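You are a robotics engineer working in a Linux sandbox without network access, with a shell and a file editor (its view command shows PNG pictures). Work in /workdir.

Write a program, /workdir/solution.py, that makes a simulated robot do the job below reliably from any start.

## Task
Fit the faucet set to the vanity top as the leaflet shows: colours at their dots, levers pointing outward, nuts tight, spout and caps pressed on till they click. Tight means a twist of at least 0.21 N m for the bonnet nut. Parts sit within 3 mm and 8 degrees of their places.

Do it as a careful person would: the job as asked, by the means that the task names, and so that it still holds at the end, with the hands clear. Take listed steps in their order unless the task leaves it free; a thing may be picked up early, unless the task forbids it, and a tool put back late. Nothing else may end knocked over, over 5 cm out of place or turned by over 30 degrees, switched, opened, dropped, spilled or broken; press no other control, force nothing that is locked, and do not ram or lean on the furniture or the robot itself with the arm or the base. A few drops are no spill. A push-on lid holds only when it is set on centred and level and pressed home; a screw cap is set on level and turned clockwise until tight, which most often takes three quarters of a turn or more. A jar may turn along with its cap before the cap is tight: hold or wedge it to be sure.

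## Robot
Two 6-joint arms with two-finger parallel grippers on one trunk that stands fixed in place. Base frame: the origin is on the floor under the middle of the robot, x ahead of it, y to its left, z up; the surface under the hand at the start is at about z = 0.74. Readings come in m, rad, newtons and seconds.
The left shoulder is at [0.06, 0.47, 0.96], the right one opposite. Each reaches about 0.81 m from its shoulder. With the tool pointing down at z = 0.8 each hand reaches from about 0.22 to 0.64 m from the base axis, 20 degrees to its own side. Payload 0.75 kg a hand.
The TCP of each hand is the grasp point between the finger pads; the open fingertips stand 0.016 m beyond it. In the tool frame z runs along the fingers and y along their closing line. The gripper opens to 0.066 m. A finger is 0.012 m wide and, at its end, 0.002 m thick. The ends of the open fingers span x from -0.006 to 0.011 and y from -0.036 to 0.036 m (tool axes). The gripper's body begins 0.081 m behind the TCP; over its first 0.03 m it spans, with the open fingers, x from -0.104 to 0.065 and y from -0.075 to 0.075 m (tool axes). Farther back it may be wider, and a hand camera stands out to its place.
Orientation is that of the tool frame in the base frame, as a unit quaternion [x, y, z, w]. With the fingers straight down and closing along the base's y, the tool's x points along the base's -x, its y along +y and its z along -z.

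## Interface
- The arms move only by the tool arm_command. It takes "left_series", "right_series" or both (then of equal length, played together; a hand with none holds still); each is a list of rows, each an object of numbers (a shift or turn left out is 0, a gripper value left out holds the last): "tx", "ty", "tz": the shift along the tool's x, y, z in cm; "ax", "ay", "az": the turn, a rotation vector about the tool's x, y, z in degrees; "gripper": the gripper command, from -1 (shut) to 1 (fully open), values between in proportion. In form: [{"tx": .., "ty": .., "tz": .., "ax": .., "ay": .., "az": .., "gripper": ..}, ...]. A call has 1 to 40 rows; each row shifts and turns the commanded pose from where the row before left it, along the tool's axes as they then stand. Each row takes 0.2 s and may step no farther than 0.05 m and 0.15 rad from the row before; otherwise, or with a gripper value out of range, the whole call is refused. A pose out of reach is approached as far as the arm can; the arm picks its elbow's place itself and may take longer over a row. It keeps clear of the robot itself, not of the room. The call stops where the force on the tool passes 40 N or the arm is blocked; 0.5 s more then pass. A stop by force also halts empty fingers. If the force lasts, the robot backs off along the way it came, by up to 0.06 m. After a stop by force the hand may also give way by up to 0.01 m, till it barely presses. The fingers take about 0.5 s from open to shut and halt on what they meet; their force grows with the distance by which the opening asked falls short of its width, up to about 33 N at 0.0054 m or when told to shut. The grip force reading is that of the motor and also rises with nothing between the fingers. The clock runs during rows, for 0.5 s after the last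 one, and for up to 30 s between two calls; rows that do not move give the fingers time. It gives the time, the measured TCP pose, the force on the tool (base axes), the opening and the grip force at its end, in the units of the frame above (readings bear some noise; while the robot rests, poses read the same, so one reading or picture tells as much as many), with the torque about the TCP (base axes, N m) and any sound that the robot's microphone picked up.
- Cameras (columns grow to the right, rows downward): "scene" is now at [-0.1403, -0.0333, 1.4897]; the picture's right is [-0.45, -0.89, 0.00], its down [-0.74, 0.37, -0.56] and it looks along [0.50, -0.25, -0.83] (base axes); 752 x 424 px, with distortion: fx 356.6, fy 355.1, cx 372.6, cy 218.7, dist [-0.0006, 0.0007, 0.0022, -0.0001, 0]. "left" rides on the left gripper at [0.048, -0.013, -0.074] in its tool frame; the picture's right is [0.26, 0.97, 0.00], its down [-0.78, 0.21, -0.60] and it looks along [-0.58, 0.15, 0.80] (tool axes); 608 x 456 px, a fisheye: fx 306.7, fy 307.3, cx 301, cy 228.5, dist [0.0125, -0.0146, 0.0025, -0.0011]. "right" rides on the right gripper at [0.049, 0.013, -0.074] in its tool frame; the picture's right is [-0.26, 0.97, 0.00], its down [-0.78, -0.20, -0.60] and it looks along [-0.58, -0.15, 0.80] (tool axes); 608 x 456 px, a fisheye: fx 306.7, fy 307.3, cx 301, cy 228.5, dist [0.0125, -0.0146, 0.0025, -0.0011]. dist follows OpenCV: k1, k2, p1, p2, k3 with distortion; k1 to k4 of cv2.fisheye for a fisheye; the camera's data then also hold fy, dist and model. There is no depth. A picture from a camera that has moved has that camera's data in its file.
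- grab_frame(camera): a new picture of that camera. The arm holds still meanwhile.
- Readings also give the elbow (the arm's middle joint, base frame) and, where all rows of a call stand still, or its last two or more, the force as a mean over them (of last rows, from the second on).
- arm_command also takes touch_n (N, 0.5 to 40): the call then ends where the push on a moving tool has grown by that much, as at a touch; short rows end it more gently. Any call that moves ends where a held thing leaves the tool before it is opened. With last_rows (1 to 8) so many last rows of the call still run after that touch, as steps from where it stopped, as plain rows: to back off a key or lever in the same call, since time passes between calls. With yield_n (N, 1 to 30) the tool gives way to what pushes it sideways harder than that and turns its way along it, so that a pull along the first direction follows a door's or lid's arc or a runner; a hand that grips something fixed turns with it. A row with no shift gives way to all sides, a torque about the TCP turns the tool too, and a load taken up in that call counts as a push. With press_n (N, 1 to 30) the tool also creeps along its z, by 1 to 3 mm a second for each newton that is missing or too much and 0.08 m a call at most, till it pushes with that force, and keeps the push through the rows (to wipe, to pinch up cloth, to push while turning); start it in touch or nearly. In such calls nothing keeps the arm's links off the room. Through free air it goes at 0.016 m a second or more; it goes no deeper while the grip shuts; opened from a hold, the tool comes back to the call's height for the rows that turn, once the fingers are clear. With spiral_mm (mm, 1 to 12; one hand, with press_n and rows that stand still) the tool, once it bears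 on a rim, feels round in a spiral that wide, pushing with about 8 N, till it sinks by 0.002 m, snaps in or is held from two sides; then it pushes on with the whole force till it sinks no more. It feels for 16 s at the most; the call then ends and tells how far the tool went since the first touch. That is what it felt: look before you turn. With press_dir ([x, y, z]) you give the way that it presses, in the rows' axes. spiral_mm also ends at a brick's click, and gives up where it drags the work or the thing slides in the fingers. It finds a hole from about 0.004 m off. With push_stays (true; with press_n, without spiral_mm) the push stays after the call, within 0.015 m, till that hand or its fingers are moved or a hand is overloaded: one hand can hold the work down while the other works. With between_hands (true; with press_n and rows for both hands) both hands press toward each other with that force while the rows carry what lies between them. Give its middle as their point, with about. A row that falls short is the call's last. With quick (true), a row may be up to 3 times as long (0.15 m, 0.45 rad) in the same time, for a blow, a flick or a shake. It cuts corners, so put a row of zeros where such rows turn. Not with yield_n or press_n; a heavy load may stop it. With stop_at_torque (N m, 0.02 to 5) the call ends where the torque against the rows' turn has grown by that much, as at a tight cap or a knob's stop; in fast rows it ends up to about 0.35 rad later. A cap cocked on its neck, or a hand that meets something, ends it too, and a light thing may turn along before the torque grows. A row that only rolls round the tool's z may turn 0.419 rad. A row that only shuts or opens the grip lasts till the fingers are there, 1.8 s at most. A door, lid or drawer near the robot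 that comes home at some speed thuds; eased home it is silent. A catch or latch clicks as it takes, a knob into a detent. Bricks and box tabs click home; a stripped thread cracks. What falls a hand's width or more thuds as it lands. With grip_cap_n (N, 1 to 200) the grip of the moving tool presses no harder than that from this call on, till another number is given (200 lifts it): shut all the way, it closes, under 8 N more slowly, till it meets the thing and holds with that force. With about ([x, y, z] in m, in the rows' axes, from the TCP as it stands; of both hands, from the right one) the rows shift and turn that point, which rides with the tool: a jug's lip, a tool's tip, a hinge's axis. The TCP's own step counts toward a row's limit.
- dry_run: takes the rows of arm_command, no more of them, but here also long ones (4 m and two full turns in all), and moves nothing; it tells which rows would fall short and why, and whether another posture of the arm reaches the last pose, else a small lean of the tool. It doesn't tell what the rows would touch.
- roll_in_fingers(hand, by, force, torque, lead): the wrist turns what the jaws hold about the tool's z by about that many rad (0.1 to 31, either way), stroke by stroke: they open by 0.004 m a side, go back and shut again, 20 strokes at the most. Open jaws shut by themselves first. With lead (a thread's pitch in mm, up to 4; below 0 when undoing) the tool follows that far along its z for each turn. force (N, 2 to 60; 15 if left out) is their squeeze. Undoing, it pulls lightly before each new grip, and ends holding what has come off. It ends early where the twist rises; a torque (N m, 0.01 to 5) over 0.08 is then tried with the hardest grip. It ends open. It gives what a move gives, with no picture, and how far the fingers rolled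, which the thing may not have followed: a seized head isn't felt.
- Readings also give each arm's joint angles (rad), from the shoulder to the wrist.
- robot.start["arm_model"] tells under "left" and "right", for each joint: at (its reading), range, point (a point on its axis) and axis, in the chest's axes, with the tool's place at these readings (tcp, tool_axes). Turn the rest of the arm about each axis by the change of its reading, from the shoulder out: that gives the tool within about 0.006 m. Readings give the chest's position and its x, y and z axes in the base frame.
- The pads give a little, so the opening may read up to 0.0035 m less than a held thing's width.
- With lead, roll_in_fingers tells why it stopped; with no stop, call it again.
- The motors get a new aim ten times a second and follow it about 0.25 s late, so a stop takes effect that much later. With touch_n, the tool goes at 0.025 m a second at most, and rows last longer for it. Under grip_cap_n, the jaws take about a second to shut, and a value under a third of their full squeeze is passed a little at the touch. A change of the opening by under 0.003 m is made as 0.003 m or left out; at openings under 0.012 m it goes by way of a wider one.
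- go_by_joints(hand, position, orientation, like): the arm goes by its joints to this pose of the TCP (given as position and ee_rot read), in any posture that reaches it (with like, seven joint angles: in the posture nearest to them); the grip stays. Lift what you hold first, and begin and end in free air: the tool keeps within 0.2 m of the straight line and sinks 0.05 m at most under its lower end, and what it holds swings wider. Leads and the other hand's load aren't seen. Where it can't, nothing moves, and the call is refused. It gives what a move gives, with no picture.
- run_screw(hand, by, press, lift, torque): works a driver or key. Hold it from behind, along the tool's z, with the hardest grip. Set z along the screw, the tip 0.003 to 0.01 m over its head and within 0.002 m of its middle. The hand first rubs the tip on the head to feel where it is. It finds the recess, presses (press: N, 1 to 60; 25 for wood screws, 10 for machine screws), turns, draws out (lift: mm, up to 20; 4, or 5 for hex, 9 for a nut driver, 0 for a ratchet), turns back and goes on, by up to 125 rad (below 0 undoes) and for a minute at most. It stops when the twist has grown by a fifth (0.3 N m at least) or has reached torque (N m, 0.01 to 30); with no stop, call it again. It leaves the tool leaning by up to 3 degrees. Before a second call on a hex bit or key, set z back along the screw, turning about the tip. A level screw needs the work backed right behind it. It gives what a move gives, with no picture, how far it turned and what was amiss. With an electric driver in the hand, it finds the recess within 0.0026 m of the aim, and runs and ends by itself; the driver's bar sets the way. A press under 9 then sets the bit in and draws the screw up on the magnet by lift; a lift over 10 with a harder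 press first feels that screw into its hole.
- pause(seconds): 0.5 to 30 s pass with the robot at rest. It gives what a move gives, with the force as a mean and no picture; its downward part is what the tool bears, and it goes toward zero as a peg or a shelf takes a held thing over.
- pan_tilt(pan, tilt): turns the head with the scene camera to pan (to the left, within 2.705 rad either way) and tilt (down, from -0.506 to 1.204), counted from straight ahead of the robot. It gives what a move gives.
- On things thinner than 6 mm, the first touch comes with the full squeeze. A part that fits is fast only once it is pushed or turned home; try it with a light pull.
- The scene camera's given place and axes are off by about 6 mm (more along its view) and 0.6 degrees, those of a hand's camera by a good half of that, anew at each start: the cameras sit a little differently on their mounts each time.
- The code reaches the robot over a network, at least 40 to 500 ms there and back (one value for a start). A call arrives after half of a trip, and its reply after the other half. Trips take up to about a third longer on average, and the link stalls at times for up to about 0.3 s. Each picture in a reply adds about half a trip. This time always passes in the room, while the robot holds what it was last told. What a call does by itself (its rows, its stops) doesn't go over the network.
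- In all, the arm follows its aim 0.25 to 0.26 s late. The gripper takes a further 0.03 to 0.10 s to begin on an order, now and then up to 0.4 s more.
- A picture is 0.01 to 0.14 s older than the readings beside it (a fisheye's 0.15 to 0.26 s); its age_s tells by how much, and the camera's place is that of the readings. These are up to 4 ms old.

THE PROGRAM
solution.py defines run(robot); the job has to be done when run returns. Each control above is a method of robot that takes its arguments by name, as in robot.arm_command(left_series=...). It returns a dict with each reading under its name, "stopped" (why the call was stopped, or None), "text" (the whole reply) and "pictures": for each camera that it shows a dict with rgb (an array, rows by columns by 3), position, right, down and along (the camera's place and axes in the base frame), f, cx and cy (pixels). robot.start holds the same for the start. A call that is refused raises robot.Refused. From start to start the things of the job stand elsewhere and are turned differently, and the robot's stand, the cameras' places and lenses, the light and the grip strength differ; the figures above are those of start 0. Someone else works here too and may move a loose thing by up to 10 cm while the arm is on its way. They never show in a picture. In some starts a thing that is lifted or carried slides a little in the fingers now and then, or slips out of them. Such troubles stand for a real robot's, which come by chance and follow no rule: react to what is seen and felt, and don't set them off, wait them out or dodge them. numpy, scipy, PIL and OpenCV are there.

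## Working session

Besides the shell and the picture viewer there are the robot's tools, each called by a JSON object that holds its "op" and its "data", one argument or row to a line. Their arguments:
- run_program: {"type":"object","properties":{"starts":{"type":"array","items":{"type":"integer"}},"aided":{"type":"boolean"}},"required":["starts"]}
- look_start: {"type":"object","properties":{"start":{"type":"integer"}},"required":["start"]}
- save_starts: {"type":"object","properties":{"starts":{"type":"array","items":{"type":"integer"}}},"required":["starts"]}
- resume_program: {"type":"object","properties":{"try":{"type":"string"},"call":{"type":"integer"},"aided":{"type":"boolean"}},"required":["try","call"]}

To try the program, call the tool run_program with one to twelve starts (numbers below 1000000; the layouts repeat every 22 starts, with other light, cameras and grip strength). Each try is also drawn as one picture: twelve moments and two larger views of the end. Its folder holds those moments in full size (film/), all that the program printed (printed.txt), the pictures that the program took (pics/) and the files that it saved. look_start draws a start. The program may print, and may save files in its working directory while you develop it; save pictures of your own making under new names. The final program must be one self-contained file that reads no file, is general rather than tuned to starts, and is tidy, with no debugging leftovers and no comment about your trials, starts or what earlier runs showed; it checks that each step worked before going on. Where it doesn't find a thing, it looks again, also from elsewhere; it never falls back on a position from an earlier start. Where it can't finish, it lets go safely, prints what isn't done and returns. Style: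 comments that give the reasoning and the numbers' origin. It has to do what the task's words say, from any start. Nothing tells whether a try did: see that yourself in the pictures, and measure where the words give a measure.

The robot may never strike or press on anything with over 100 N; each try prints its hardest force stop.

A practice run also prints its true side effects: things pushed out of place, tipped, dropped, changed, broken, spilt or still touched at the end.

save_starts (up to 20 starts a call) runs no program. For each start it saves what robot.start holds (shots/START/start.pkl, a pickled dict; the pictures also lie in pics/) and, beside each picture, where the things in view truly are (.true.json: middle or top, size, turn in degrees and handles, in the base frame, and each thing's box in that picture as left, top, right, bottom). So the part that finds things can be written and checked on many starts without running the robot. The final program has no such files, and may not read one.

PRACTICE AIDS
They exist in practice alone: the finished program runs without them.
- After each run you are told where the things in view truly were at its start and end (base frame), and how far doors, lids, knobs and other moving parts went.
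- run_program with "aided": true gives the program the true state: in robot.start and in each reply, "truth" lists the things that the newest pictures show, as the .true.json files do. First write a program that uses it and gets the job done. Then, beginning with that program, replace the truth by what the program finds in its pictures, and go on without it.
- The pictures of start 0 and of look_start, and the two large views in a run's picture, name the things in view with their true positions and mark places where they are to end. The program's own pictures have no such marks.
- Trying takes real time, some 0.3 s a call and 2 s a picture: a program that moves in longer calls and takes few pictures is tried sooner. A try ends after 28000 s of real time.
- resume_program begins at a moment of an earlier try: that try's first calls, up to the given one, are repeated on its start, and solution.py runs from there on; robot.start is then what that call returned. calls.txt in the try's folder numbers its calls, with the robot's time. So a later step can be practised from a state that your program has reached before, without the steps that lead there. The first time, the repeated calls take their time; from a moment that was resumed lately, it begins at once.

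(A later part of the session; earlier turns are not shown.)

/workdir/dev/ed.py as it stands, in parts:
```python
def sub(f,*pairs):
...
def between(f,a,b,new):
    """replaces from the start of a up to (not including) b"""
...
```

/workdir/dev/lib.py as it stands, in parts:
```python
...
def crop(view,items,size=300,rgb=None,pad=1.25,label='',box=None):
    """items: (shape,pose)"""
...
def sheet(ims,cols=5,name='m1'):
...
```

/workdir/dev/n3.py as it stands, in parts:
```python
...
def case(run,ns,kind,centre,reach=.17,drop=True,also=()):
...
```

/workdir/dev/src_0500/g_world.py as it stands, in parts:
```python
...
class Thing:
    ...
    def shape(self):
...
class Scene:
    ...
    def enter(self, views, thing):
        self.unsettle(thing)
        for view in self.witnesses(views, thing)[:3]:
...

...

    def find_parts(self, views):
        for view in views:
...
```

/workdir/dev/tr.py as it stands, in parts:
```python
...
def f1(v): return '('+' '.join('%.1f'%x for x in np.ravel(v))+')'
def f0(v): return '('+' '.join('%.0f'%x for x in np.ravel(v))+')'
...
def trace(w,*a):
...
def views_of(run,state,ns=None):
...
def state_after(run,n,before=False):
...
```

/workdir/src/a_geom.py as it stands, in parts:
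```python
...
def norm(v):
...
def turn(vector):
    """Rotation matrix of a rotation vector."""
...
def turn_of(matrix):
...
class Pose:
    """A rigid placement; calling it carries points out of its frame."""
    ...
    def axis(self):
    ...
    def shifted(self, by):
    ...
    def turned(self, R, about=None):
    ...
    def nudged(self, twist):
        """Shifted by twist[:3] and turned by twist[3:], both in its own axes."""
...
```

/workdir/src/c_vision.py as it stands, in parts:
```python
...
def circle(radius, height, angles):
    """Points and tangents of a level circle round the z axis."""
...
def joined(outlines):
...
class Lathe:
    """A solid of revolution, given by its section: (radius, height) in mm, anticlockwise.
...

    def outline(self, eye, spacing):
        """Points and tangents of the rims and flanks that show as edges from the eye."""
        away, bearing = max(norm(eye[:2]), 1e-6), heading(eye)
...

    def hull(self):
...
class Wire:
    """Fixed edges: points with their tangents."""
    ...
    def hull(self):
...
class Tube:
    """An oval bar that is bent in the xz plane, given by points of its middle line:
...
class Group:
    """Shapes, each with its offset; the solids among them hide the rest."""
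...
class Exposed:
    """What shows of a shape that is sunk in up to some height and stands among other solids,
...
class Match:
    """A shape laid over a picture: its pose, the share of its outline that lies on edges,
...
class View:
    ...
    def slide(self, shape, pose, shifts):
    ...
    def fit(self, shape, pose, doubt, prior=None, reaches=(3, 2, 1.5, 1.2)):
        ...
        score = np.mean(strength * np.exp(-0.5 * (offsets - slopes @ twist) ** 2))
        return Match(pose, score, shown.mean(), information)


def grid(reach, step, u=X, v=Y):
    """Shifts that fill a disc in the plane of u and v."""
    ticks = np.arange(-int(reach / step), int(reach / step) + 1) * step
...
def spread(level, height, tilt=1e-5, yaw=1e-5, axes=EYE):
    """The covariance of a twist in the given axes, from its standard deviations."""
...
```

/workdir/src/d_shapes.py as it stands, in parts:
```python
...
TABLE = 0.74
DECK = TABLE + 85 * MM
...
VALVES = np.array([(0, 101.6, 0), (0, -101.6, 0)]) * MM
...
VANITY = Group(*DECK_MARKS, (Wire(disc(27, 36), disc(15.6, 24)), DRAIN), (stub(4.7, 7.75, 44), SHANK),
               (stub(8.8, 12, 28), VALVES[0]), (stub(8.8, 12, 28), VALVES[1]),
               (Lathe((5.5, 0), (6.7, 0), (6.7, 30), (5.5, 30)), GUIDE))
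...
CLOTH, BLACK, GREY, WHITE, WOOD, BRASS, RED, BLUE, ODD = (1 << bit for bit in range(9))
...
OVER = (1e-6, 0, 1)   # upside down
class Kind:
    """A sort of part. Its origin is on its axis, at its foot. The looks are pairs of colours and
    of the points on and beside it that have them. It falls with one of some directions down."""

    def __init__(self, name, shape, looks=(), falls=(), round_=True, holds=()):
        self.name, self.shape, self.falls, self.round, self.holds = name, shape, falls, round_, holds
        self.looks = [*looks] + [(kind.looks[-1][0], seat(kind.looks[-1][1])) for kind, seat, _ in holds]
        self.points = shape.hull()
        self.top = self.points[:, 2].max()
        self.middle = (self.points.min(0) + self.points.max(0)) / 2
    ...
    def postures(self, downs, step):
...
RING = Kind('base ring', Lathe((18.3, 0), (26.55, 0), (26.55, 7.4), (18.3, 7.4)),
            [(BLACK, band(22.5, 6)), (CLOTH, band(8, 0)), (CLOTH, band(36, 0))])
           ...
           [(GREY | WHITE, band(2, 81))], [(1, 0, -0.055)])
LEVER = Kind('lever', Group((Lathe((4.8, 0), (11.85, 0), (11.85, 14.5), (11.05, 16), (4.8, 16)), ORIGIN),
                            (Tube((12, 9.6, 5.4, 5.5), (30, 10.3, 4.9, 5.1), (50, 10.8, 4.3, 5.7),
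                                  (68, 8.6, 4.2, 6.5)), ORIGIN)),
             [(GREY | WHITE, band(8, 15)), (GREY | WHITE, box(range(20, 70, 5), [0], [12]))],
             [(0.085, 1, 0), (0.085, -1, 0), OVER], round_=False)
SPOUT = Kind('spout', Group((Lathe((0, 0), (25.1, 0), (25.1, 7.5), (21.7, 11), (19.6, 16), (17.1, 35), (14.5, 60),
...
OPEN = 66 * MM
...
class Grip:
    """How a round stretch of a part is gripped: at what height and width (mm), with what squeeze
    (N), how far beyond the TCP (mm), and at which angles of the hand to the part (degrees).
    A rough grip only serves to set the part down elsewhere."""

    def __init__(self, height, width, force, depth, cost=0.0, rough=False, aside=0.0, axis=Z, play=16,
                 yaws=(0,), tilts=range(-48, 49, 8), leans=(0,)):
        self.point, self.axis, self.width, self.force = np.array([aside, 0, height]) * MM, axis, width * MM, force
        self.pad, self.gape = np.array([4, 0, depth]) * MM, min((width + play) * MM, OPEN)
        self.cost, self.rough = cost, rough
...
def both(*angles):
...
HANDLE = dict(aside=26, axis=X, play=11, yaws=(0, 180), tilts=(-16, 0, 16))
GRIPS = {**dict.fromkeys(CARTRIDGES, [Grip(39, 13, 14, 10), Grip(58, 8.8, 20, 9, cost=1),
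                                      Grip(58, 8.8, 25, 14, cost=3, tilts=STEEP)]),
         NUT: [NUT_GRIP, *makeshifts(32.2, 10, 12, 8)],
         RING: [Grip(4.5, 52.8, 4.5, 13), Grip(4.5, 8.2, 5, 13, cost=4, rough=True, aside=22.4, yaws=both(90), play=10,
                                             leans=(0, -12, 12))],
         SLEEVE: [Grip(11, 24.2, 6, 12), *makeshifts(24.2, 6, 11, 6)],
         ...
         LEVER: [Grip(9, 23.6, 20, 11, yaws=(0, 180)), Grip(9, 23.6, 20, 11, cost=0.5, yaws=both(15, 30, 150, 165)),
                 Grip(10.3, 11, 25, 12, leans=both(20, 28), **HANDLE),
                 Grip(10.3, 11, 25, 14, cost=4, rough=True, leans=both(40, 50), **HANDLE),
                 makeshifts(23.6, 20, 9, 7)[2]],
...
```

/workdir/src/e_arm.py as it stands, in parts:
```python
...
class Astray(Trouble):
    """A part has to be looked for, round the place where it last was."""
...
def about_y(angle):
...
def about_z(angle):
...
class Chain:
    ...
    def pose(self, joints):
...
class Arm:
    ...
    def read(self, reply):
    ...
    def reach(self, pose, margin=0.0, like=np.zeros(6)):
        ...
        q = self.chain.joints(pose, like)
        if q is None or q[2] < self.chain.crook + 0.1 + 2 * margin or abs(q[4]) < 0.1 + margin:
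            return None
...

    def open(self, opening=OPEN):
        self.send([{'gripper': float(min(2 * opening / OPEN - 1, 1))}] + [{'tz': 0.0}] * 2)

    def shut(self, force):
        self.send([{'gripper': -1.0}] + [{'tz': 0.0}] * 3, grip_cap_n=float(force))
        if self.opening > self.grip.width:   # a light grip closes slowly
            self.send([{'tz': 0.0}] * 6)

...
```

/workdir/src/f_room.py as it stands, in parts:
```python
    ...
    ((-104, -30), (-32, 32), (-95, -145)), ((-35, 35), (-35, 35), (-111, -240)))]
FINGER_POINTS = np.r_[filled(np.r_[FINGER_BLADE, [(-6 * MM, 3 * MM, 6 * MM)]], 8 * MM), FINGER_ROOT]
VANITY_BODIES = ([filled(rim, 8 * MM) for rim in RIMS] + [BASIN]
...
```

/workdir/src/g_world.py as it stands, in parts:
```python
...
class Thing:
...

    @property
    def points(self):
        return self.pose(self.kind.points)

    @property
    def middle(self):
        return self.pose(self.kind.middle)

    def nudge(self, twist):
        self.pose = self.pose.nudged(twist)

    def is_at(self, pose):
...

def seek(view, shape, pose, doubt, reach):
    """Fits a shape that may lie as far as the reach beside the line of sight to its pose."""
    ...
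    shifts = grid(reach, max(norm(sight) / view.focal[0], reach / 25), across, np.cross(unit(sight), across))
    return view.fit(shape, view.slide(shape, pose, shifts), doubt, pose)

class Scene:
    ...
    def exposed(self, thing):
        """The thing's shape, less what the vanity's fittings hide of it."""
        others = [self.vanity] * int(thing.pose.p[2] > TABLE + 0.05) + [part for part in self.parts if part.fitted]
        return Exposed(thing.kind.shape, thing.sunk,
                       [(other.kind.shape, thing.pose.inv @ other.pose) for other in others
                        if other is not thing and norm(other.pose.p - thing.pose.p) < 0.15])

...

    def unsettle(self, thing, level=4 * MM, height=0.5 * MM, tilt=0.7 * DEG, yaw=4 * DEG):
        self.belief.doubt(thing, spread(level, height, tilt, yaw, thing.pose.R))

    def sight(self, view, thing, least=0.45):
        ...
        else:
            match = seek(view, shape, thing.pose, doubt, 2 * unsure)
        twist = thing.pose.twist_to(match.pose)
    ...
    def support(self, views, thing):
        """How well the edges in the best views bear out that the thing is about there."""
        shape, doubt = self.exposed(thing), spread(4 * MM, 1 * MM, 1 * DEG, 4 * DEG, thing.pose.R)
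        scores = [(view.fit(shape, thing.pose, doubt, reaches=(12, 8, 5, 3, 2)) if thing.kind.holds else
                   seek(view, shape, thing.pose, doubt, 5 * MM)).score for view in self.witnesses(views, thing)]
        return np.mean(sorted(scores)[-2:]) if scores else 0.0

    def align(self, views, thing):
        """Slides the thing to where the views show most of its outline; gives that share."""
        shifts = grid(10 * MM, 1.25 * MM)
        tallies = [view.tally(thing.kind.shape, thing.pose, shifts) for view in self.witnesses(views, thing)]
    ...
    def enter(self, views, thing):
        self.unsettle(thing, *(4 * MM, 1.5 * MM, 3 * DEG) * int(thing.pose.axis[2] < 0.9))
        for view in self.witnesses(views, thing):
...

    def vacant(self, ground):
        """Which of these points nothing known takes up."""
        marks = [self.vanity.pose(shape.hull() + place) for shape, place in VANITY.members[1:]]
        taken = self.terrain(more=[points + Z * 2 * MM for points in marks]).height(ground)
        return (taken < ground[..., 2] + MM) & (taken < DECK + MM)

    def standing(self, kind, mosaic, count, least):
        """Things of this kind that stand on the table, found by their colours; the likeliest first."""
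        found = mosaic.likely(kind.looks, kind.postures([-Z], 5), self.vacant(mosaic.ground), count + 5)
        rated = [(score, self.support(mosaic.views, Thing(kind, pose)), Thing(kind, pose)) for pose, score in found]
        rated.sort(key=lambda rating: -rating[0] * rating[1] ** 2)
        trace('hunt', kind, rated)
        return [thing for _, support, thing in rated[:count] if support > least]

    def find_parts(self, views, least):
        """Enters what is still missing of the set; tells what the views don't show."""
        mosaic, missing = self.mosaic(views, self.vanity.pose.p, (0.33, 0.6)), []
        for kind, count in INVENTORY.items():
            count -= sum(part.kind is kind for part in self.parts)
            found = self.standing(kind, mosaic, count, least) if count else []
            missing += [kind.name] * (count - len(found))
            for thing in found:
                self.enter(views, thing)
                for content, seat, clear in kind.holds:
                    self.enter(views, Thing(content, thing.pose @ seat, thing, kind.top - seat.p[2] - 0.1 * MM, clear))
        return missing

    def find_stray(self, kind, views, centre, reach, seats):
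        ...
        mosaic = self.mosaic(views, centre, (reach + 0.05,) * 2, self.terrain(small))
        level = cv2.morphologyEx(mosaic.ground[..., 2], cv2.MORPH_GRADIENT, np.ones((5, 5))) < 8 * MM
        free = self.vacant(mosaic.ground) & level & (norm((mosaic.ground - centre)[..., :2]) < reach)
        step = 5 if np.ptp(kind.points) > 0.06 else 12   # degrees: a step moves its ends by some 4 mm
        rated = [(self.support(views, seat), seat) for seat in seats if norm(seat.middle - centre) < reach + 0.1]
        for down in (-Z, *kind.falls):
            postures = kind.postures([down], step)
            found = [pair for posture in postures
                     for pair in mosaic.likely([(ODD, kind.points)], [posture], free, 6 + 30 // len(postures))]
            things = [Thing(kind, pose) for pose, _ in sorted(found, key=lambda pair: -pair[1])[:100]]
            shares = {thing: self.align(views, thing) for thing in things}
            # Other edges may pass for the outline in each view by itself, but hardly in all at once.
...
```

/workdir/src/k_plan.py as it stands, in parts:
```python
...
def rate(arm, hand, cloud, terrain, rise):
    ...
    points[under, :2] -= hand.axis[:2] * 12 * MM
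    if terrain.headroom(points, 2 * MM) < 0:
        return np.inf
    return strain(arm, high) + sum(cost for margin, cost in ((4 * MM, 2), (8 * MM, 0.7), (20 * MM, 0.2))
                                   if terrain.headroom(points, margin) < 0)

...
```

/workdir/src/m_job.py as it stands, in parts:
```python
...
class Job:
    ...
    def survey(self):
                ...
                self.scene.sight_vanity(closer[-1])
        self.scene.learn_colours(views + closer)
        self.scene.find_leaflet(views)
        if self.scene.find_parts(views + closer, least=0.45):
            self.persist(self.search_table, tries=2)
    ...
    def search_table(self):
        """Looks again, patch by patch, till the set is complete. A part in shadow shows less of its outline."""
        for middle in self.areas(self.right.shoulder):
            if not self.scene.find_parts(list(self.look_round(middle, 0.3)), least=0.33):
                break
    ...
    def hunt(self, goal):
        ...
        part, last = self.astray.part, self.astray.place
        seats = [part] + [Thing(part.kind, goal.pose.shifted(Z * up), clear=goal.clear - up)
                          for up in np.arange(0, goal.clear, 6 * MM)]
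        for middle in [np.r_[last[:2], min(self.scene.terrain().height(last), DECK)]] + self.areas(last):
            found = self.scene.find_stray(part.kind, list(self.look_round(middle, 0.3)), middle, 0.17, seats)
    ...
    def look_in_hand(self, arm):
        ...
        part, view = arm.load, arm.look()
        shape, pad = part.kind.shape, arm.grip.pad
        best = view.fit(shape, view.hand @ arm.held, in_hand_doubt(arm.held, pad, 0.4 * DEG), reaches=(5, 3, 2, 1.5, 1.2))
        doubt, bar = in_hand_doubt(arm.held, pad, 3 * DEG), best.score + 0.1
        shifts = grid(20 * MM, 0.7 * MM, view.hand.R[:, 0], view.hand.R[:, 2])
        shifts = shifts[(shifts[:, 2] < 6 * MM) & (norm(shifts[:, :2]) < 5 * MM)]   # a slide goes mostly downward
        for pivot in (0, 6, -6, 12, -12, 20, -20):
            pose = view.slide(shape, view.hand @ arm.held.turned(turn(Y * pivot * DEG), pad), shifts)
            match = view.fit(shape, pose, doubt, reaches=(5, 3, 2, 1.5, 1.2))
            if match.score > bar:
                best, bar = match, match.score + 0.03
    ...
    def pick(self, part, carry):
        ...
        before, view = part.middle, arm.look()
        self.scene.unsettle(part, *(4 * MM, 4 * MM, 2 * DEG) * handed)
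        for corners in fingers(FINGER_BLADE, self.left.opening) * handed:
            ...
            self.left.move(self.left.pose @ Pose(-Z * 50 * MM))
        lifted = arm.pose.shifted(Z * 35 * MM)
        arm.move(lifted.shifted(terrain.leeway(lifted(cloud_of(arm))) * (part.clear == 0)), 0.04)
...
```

View /workdir/pics/m1.png

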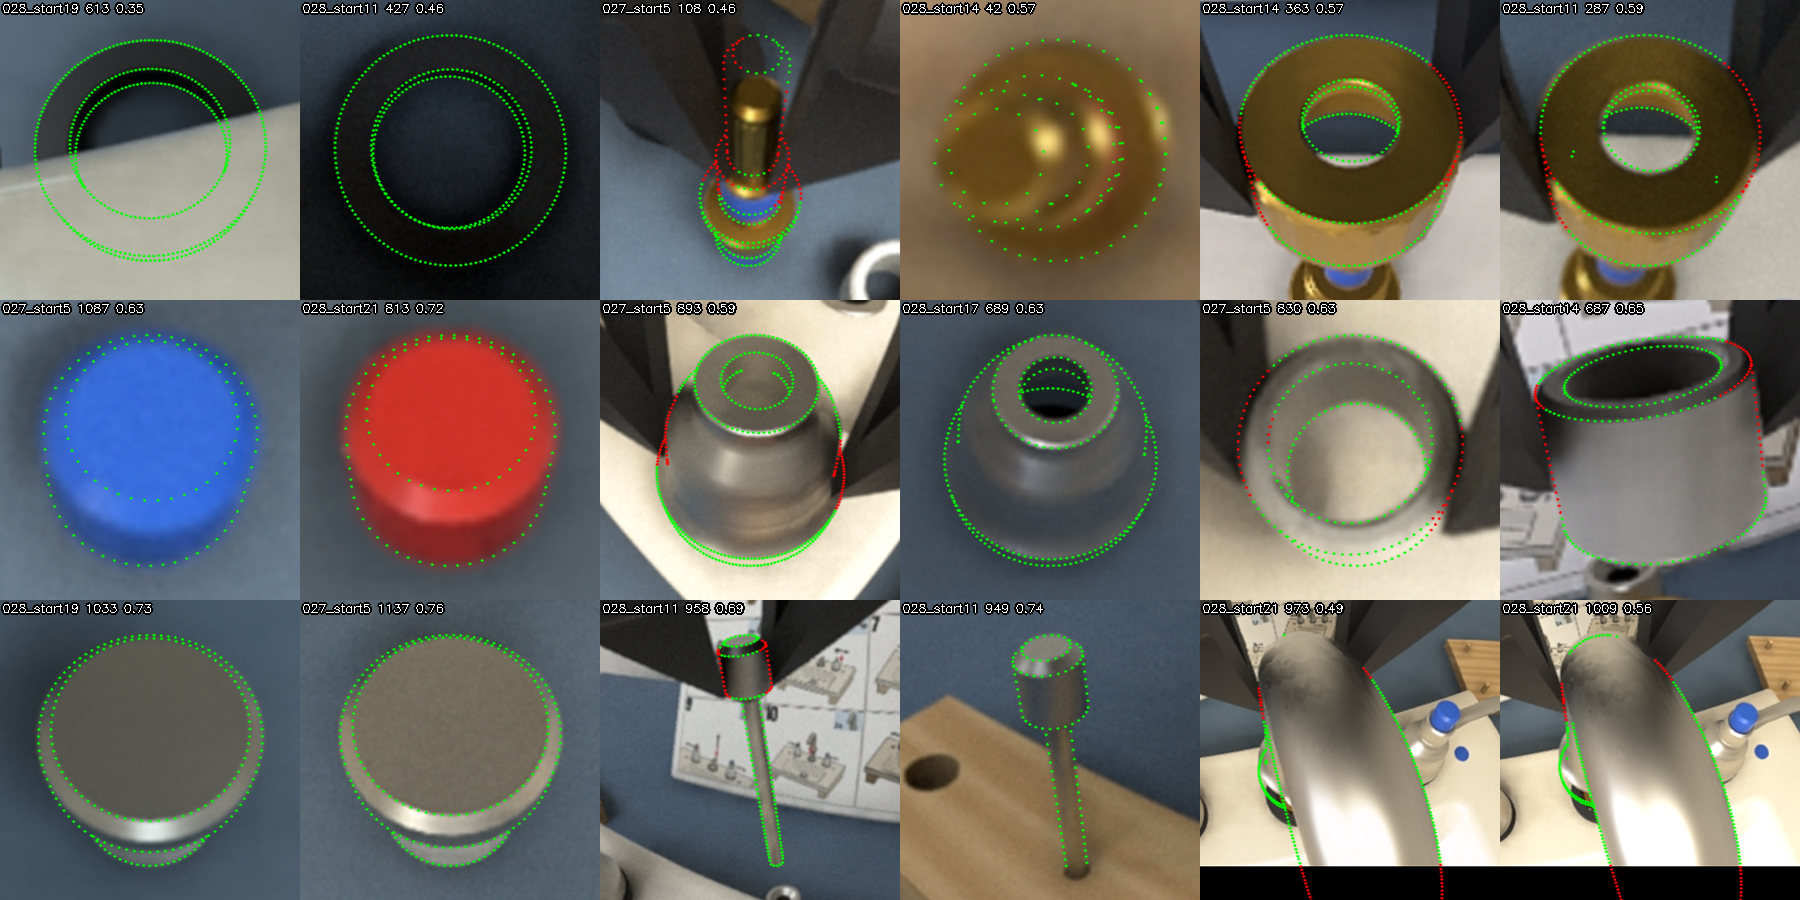

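```bash
cd /workdir; python3 - <<'E'
import sys;sys.path.insert(0,'dev')
from ed import *
sub('src/c_vision.py',"""    def outline(self, eye, spacing):
        return joined(line(0.95""","""    def covers(self, points):
        return np.all([np.cross(b - a, points - a)[:, 2] > 0 for a, b in self.sides], 0)

    def hides(self, points, eye):
        shares = np.maximum(self.sides[0][0][2] - points[:, 2:], 0) / (eye[2] - points[:, 2:])
        return self.covers(points + shares * (eye - points)) & ~self.covers(points)

    def outline(self, eye, spacing):
        return joined(line(0.95""",
"""        return Match(pose, score, shown.mean(), information)
""",'''        return Match(pose, score, shown.mean(), information)

    def best_fit(self, shape, poses, doubt, prior):
        return max((self.fit(shape, pose, doubt, prior, (4, 3, 2, 1.5, 1.2)) for pose in poses), key=lambda m: m.score)
''')
sub('src/d_shapes.py',
'''It falls with one of some directions down."""

    def __init__(self, name, shape, looks=(), falls=(), round_=True, holds=()):
        self.name, self.shape, self.falls, self.round, self.holds = name, shape, falls, round_, holds
''','''It falls with one of some directions down.
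    Where glints pass for edges, a fit is begun from several headings (degrees)."""

    def __init__(self, name, shape, looks=(), falls=(), round_=True, holds=(), headings=(0,)):
        self.name, self.shape, self.falls, self.round, self.holds = name, shape, falls, round_, holds
        self.restarts = [Pose(R=turn(Z * angle * DEG)) for angle in headings]
''',
"""Group((Lathe((4.8, 0), (11.85, 0), (11.85, 14.5), (11.05, 16), (4.8, 16)), ORIGIN),
                            (Tube((12, 9.6, 5.4, 5.5), (30, 10.3, 4.9, 5.1), (50, 10.8, 4.3, 5.7),
                                  (68, 8.6, 4.2, 6.5)), ORIGIN)),""",
"""Group((Lathe((4.85, 0), (11.85, 0), (11.85, 14.3), (11.15, 15.8), (4.85, 15.8)), ORIGIN),
                            (Tube((12, 9.4, 5.5, 7), (30, 10.5, 5.1, 6), (50, 11, 4.6, 6.6), (68, 8.3, 4.7, 7.2)), ORIGIN),
                            (Wire(circle(7 * MM, 7.9 * MM, np.linspace(-1.2, 1.2, 14))), X * 66.8 * MM)),""",
"(0.085, -1, 0), OVER], round_=False)","(0.085, -1, 0), OVER], round_=False, headings=range(-8, 9, 2))",
"""    (N), how far beyond the TCP (mm), and at which angles of the hand to the part (degrees).
""","""    (N), how far beyond and before the TCP (mm), and at which angles of the hand to the part (degrees).
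""",
"depth, cost=0.0, rough=False, aside=0.0,","depth, before=4, cost=0.0, rough=False, aside=0.0,",
"np.array([4, 0, depth]) * MM","np.array([before, 0, depth]) * MM",
"Grip(39, 13, 14, 10)","Grip(41, 13, 14, 10.5)",
"""         RING: [Grip(4.5, 52.8, 4.5, 13), Grip(4.5, 8.2, 5, 13, cost=4, rough=True, aside=22.4, yaws=both(90), play=10,
                                             leans=(0, -12, 12))],""",
"""         RING: [Grip(5.2, 52.8, 4.5, 13, tilts=(0,)),   # tilted fingers take it with their low corners
                Grip(5.2, 52.8, 4.5, 13.5, before=-1, tilts=range(-40, 0, 8)),
                Grip(5.2, 52.8, 4.5, 13.5, before=8, tilts=range(8, 49, 8)),
                Grip(5.2, 8.2, 10, 13, cost=4, rough=True, aside=22.4, yaws=both(90), play=10, leans=(0, -12, 12))],""",
"Grip(10.3, 11, 25, 12,","Grip(10.3, 12, 25, 12,","Grip(10.3, 11, 25, 14,","Grip(10.3, 12, 25, 14,")
sub('src/f_room.py',"[(-6 * MM, 3 * MM, 6 * MM)]","[(-5 * MM, 1 * MM, 16 * MM)]")
sub('src/e_arm.py',"q[2] < self.chain.crook + 0.1 + 2 * margin","q[2] < self.chain.crook + 0.26 + margin",
"""    def open(self, opening=OPEN):
        self.send([{'gripper': float(min(2 * opening / OPEN - 1, 1))}] + [{'tz': 0.0}] * 2)

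    def shut(self, force):
""","""    def open(self, opening=OPEN):
        self.send([{'gripper': float(min(2 * opening / OPEN - 1, 1))}] + [{'tz': 0.0}] * 2)

    def shut(self, force):
        if force < 7:   # fingers that graze the table would stall under so light a cap
            self.send([{'gripper': float(2 * self.grip.width / OPEN - 1)}, {'tz': 0.0}], grip_cap_n=12)
""")
sub('src/k_plan.py',"""    if terrain.headroom(points, 2 * MM) < 0:
        return np.inf
    return strain(arm, high) + sum(cost for margin, cost in ((4 * MM, 2), (8 * MM, 0.7), (20 * MM, 0.2))
                                   if terrain.headroom(points, margin) < 0)""",
"""    squeezes = ((2, 0, np.inf), (2, 1.5, 0.5), (4, 0, 2), (8, 0, 0.7), (20, 0, 0.2))   # mm beside, mm below, cost
    return strain(arm, high) + sum(cost for beside, below, cost in squeezes
                                   if terrain.headroom(points, beside * MM) < below * MM)""")
sub('src/g_world.py',"def seek(view, shape, pose, doubt, reach):","def seek(view, shape, pose, doubt, reach, restarts):",
"    return view.fit(shape, view.slide(shape, pose, shifts), doubt, pose)",
"    slid = view.slide(shape, pose, shifts)\n    return view.best_fit(shape, [slid @ restart for restart in restarts], doubt, pose)",
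"""        others = [self.vanity] * int(thing.pose.p[2] > TABLE + 0.05) + [part for part in self.parts if part.fitted]
        return Exposed(thing.kind.shape, thing.sunk,
                       [(other.kind.shape, thing.pose.inv @ other.pose) for other in others
                        if other is not thing and norm(other.pose.p - thing.pose.p) < 0.15])""",
"""        others = [self.vanity] + [part for part in self.parts if part.fitted and norm(part.pose.p - thing.pose.p) < 0.15]
        return Exposed(thing.kind.shape, thing.sunk,
                       [(other.kind.shape, thing.pose.inv @ other.pose) for other in others if other is not thing])""",
"what the vanity's fittings hide","what the vanity and its fittings hide",
"doubt, 2 * unsure)","doubt, 2 * unsure, thing.kind.restarts)",
"""                   seek(view, shape, thing.pose, doubt, 5 * MM)).score for view in self.witnesses(views, thing)]""",
"""                   seek(view, shape, thing.pose, doubt, 5 * MM, thing.kind.restarts)).score
                  for view in self.witnesses(views, thing)]""",
"def align(self, views, thing):","def align(self, views, thing, reach=10 * MM, step=1.25 * MM):",
"shifts = grid(10 * MM, 1.25 * MM)","shifts = grid(reach, step)",
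"int(thing.pose.axis[2] < 0.9))","int(thing.pose.axis[2] < np.cos(3 * DEG)))")
between('src/g_world.py',"    def vacant(self, ground):","    def find_parts(",'''    def vacant(self, ground):
        """Which points of this patch are on level ground that nothing known takes up."""
        marks = [self.vanity.pose(shape.hull() + place) for shape, place in VANITY.members[1:]]
        taken = self.terrain(more=[points + Z * 2 * MM for points in marks]).height(ground)
        level = cv2.morphologyEx(ground[..., 2], cv2.MORPH_GRADIENT, np.ones((5, 5))) < 8 * MM
        return level & (taken < ground[..., 2] + MM) & (taken < DECK + MM)

    def comb(self, kind, mosaic, free):
        """Where a standing part's outline fits best on all the free ground; colours fail in shadow."""
        things = [Thing(kind, Pose(place)) for place in mosaic.ground[::10, ::10][free[::10, ::10]]]
        return sorted(things, key=lambda thing: -self.align(mosaic.views, thing, 24 * MM, 2 * MM))[:8]

    def standing(self, kind, mosaic, count):
        """Things of this kind that stand on the table, found by their colours; the likeliest first."""
        free = self.vacant(mosaic.ground)
        found = mosaic.likely(kind.looks, kind.postures([-Z], 5), free, count + 5)
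        rated = [(score, self.support(mosaic.views, Thing(kind, pose)), Thing(kind, pose)) for pose, score in found]
        rated.sort(key=lambda rating: -rating[0] * rating[1] ** 2)
        trace('hunt', kind, rated)
        things = [thing for _, support, thing in rated[:count] if support > 0.45]
        if kind is RING and len(things) < count:
            for thing in self.comb(kind, mosaic, free):
                if all(norm(thing.middle - t.middle) > 0.04 for t in things) and self.support(mosaic.views, thing) > 0.4:
                    things.append(thing)
        return things[:count]

''')
sub('src/g_world.py',"def find_parts(self, views, least):","def find_parts(self, views):","self.standing(kind, mosaic, count, least)","self.standing(kind, mosaic, count)",
"""            for thing in self.comb(kind, mosaic, free):
                if all(norm(thing.middle - t.middle) > 0.04 for t in things) and self.support(mosaic.views, thing) > 0.4:
""","""            for thing in self.comb(kind, mosaic, free):
                new = all(norm(thing.middle - other.middle) > 0.03 for other in things + self.parts)
                if new and self.support(mosaic.views, thing) > 0.4:
""",
"""        level = cv2.morphologyEx(mosaic.ground[..., 2], cv2.MORPH_GRADIENT, np.ones((5, 5))) < 8 * MM
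        free = self.vacant(mosaic.ground) & level & (""","        free = self.vacant(mosaic.ground) & (",
"""        rated = [(self.support(views, seat), seat) for seat in seats if norm(seat.middle - centre) < reach + 0.1]
""","""        seats = [Thing(kind, seat.pose, sunk=seat.sunk, clear=seat.clear)
                 for seat in seats if norm(seat.middle - centre) < reach + 0.1]
        seats.sort(key=lambda seat: -self.align(views, seat, 2.5 * MM))
        rated = [(self.support(views, seat), seat) for seat in seats[:8]]
""",
"""            found = [pair for posture in postures
                     for pair in mosaic.likely([(ODD, kind.points)], [posture], free, 6 + 30 // len(postures))]
            things = [Thing(kind, pose) for pose, _ in sorted(found, key=lambda pair: -pair[1])[:100]]
""","""            found = [pair for posture in postures for pair in mosaic.likely([(ODD, kind.points)], [posture], free, 8)]
            things = [Thing(kind, pose) for pose, _ in sorted(found, key=lambda pair: -pair[1])[:100]]
            things += self.comb(kind, mosaic, free) if kind.round and down[2] == -1 else []
""")
sub('src/m_job.py',"views + closer, least=0.45)","views + closer)","0.3)), least=0.33):","0.3))):"," A part in shadow shows less of its outline.","",
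"""        seats = [part] + [Thing(part.kind, goal.pose.shifted(Z * up), clear=goal.clear - up)
                          for up in np.arange(0, goal.clear, 6 * MM)]
""","""        # A lever jams on its peg or stem at any height, with its handle drooping and turned aside.
        skews = itertools.product(range(0, 13, 4), range(-30, 31, 6)) if part.kind is LEVER else [(0, 0)]
        seats = [Thing(part.kind, rest.pose.shifted(Z * up) @ Pose(R=about_z(yaw * DEG) @ about_y(droop * DEG)),
                       sunk=sunk - up, clear=rest.clear - up)
                 for droop, yaw in skews for rest, sunk in ((part, part.sunk), (goal, -1.0))
                 for up in np.arange(0, max(rest.clear, MM), 5 * MM)]
""",
"""        shape, pad = part.kind.shape, arm.grip.pad
        best = view.fit(shape, view.hand @ arm.held, in_hand_doubt(arm.held, pad, 0.4 * DEG), reaches=(5, 3, 2, 1.5, 1.2))
        doubt, bar = in_hand_doubt(arm.held, pad, 3 * DEG), best.score + 0.1
""","""        shape, pad = part.kind.shape, arm.grip.pad

        def fit(pose, sway):
            starts = [pose @ restart for restart in part.kind.restarts]
            return view.best_fit(shape, starts, in_hand_doubt(arm.held, pad, sway), pose)

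        best = fit(view.hand @ arm.held, 0.4 * DEG)
        bar = best.score + 0.1
""",
"""            pose = view.slide(shape, view.hand @ arm.held.turned(turn(Y * pivot * DEG), pad), shifts)
            match = view.fit(shape, pose, doubt, reaches=(5, 3, 2, 1.5, 1.2))
""","""            match = fit(view.slide(shape, view.hand @ arm.held.turned(turn(Y * pivot * DEG), pad), shifts), 3 * DEG)
""",
"lifted = arm.pose.shifted(Z * 35 * MM)","lifted = arm.pose.shifted(Z * max(35 * MM, part.clear + 12 * MM))")
E
cat dev/h1.py; cat >> dev/n3.py <<'E'
E
sed -i 's/^case(/#case(/' dev/n3.py; cat > dev/n11.py <<'E'
exec(open('/workdir/dev/n3.py').read())
# replays a hunt from recorded views
def hunt(run,n0,groups,kind,goalp):
    job,V=views_of(run,state_after(run,n0,True),range(n0,n0+30));V=list(V.values());sc=job.scene
    part=min((p for p in sc.parts if p.kind is kind and not p.fitted),key=lambda p:norm(p.pose.p-goalp));sc.parts.remove(part);job.astray=Astray(part,part.pose.p,'')
    it=iter([V[:3],V[3:6]]);job.look_round=lambda *a:next(it);t=time.time()
    p=job.hunt(Stop(sc.vanity.pose@Pose(VALVES[0]+Z*.054,turn(Z*np.pi/2)),.025));print(f0(p.middle*1000),f1(turn_of(p.pose.R)/DEG),p.clear,time.time()-t)
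    sheet([crop(v,[(kind.shape,p.pose)],300,rgb=v.raw) for v in V[:6]],6)
    Planner(sc,p,Stop(sc.vanity.pose@Pose(VALVES[0]+Z*.054,turn(Z*np.pi/2)),.025),[]).next_carry()
hunt('028_start9',791,0,LEVER,np.array([.468,-.538,.758]))
job,V=views_of('028_start20','done_98',range(40));t=time.time();print(job.scene.find_parts(list(V.values())),time.time()-t,job.scene.parts[-1].pose.p)
E
cd /tmp; python3 /workdir/dev/n11.py
```

```text
exec(open('/workdir/dev/full.py').read())
import time
r=rec.Replay(sys.argv[1]);TR['r']=r;os.chdir('/tmp')
TR["go"]=len(sys.argv)>2;job=Job(r);job.survey();print(len(job.scene.parts),time.process_time(),r.n)
for p in job.scene.parts: print(p.kind.name,f0(p.pose.p*1000),end='; ')
0   hunt lever 0.00/0.59(466 -571 764 11) 0.00/0.59(466 -570 764 11) 0.00/0.57(464 -570 769 11)
0   hunt lever 0.00/0.49(463 -570 769 11) 0.00/0.49(467 -571 764 11) 0.00/0.48(463 -569 769 3)Traceback (most recent call last):
  File "/workdir/dev/n11.py", line 10, in <module>
    hunt('028_start9',791,0,LEVER,np.array([.468,-.538,.758]))
    ~~~~^^^^^^^^^^^^^^^^^^^^^^^^^^^^^^^^^^^^^^^^^^^^^^^^^^^^^^
  File "/workdir/dev/n11.py", line 7, in hunt
    p=job.hunt(Stop(sc.vanity.pose@Pose(VALVES[0]+Z*.054,turn(Z*np.pi/2)),.025));print(f0(p.middle*1000),f1(turn_of(p.pose.R)/DEG),p.clear,time.time()-t)
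  File "/workdir/src/m_job.py", line 130, in hunt
    found = self.scene.find_stray(part.kind, list(self.look_round(middle, 0.3)), middle, 0.17, seats)
                                                  ~~~~~~~~~~~~~~~^^^^^^^^^^^^^
  File "/workdir/dev/n11.py", line 6, in <lambda>
    it=iter([V[:3],V[3:6]]);job.look_round=lambda *a:next(it);t=time.time()
                                                     ~~~~^^^^
StopIteration
```

```bash
cd /workdir; sed -i 's/it=iter(\[V\[:3\],V\[3:6\]\])/it=iter([V[:3],V[:3]])/; s/sheet(\[crop(v,\[(kind.shape,p.pose)\],300,rgb=v.raw) for v in V\[:6\]\],6)/M=[seek(v,kind.shape,p.pose,spread(4*MM,2*MM,3*DEG,4*DEG),5*MM,kind.restarts) for v in V[:6]];sheet([crop(v,[(kind.shape,m.pose)],300,rgb=v.raw,label="%.2f"%m.score) for v,m in zip(V,M)],6)/' dev/n11.py; cd /tmp; python3 /workdir/dev/n11.py
```

```text
0   hunt lever 0.00/0.59(466 -571 764 11) 0.00/0.59(466 -570 764 11) 0.00/0.57(464 -570 769 11)
0   hunt lever 0.00/0.59(466 -571 764 11) 0.00/0.59(466 -570 764 11) 0.00/0.57(464 -570 769 11)
0   sight lever 0.67/1.00 (-2.9 4.8 -0.7)
0   sight lever 0.43/1.00 (0.4 -2.7 2.9)
0   sight lever 0.40/1.00 (0.6 -0.1 0.1)
(463 -569 768) (9.4 3.5 -92.4) 0.015 48.53763794898987
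0 PLAN lever (465 -537 765) cost (0.7) t51 right g0 tilt 8/0 q (-0.2 0.5 1.9 0.0 0.7 1.4) (0.6 0.6 1.2 0.1 1.2 -1.0) to (474 -148 879)
0   hunt base ring 0.54/0.12(265 -595 744 0) 0.55/0.12(370 104 744 0) 0.54/0.10(388 50 744 0)
0   sight base ring 0.51/1.00 (-0.1 0.7 -0.0)
0   sight base ring 0.47/1.00 (0.1 0.3 0.2)
0   sight base ring 0.47/1.00 (0.1 0.3 0.2)
[] 23.650959014892578 [ 0.21 -0.03  0.74]
```

View /workdir/pics/m1.png

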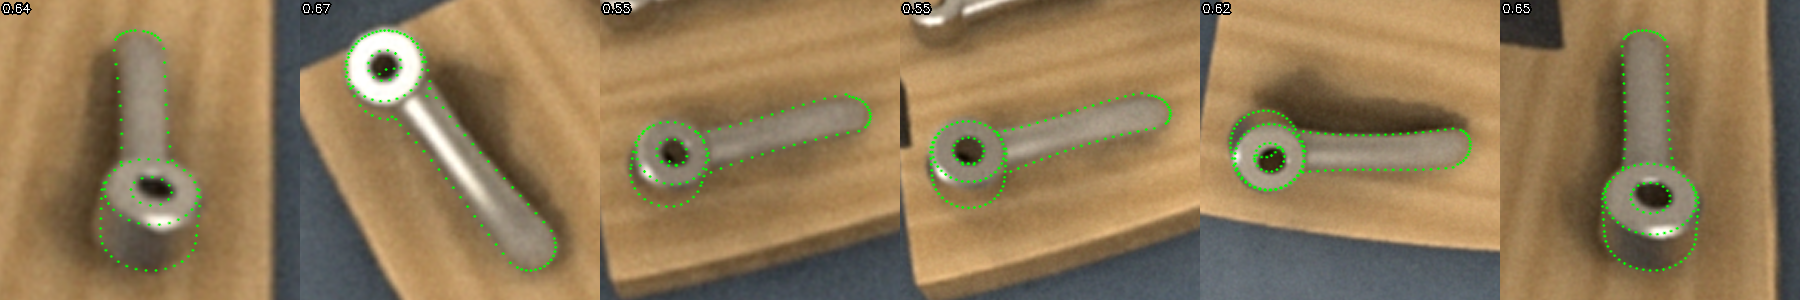

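```bash
cd /workdir; python3 - <<'E'
import sys;sys.path.insert(0,'dev')
from ed import *
sub('src/g_world.py',"""    def nudge(self, twist):
        self.pose = self.pose.nudged(twist)
""",'''    @property
    def doubt(self):
        """How it may lie otherwise than thought. What stands upright has its height and tilt from the ground."""
        height, tilt = (0.6 * MM, 0.8 * DEG) if self.pose.axis[2] > np.cos(3.5 * DEG) else (2 * MM, 4 * DEG)
        return spread(4 * MM, height, tilt, 4 * DEG, self.pose.R)

    def nudge(self, twist):
        self.pose = self.pose.nudged(twist)
''',
"""    def unsettle(self, thing, level=4 * MM, height=0.5 * MM, tilt=0.7 * DEG, yaw=4 * DEG):
        self.belief.doubt(thing, spread(level, height, tilt, yaw, thing.pose.R))
""","""    def unsettle(self, thing, *deviations):
        self.belief.doubt(thing, spread(*deviations, thing.pose.R) if deviations else thing.doubt)
""",
"self.exposed(thing), spread(4 * MM, 1 * MM, 1 * DEG, 4 * DEG, thing.pose.R)","self.exposed(thing), thing.doubt",
"self.unsettle(thing, *(4 * MM, 1.5 * MM, 3 * DEG) * int(thing.pose.axis[2] < np.cos(3 * DEG)))","self.unsettle(thing)")
sub('src/m_job.py',"*(4 * MM, 4 * MM, 2 * DEG) * handed","*(4 * MM, 4 * MM, 2 * DEG, 4 * DEG) * handed")
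E
cd /tmp; python3 /workdir/dev/n11.py | head -8; cd /workdir; python3 dev/h1.py 028_start14;  cp dev/full.py solution.py
```

```text
0   hunt lever 0.00/0.67(464 -571 767 7) 0.00/0.66(466 -571 764 11) 0.00/0.65(463 -570 772 7)
0   hunt lever 0.00/0.67(464 -571 767 7) 0.00/0.66(466 -571 764 11) 0.00/0.65(463 -570 772 7)
0   sight lever 0.67/1.00 (-1.3 4.2 -0.7)
0   sight lever 0.48/1.00 (0.6 -3.0 3.9)
0   sight lever 0.51/1.00 (-0.9 -1.2 2.0)
(463 -570 769) (13.8 3.8 -91.9) 0.015 45.62823486328125
0 PLAN lever (465 -538 767) cost (0.6) t48 right g0 tilt 16/0 q (-0.1 0.4 1.9 -0.1 0.6 1.6) (0.6 0.5 1.3 0.3 1.1 -1.1) to (474 -148 879)
0   hunt base ring 0.54/0.12(265 -595 744 0) 0.55/0.11(370 104 744 0) 0.54/0.10(388 50 744 0)
37   leaflet (64.1) (265.0 -9.9 -85.0) (2.9)
19 22.913026047 37
peg board (643 -568 740); lever (613 -494 757); lever (693 -504 758); spout (676 -634 758); drilled block (621 143 740); red cartridge (621 82 745); lift pin (622 143 746); blue cartridge (623 203 746); red cap (296 -607 740); blue cap (398 241 740); bonnet nut (404 -528 740); bonnet nut (517 58 740); base ring (299 -516 740); base ring (396 130 740); base ring (435 38 740); handle bell (482 -457 740); handle bell (508 153 740); drain stopper (490 -633 740); seal sleeve (326 166 740); 
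```

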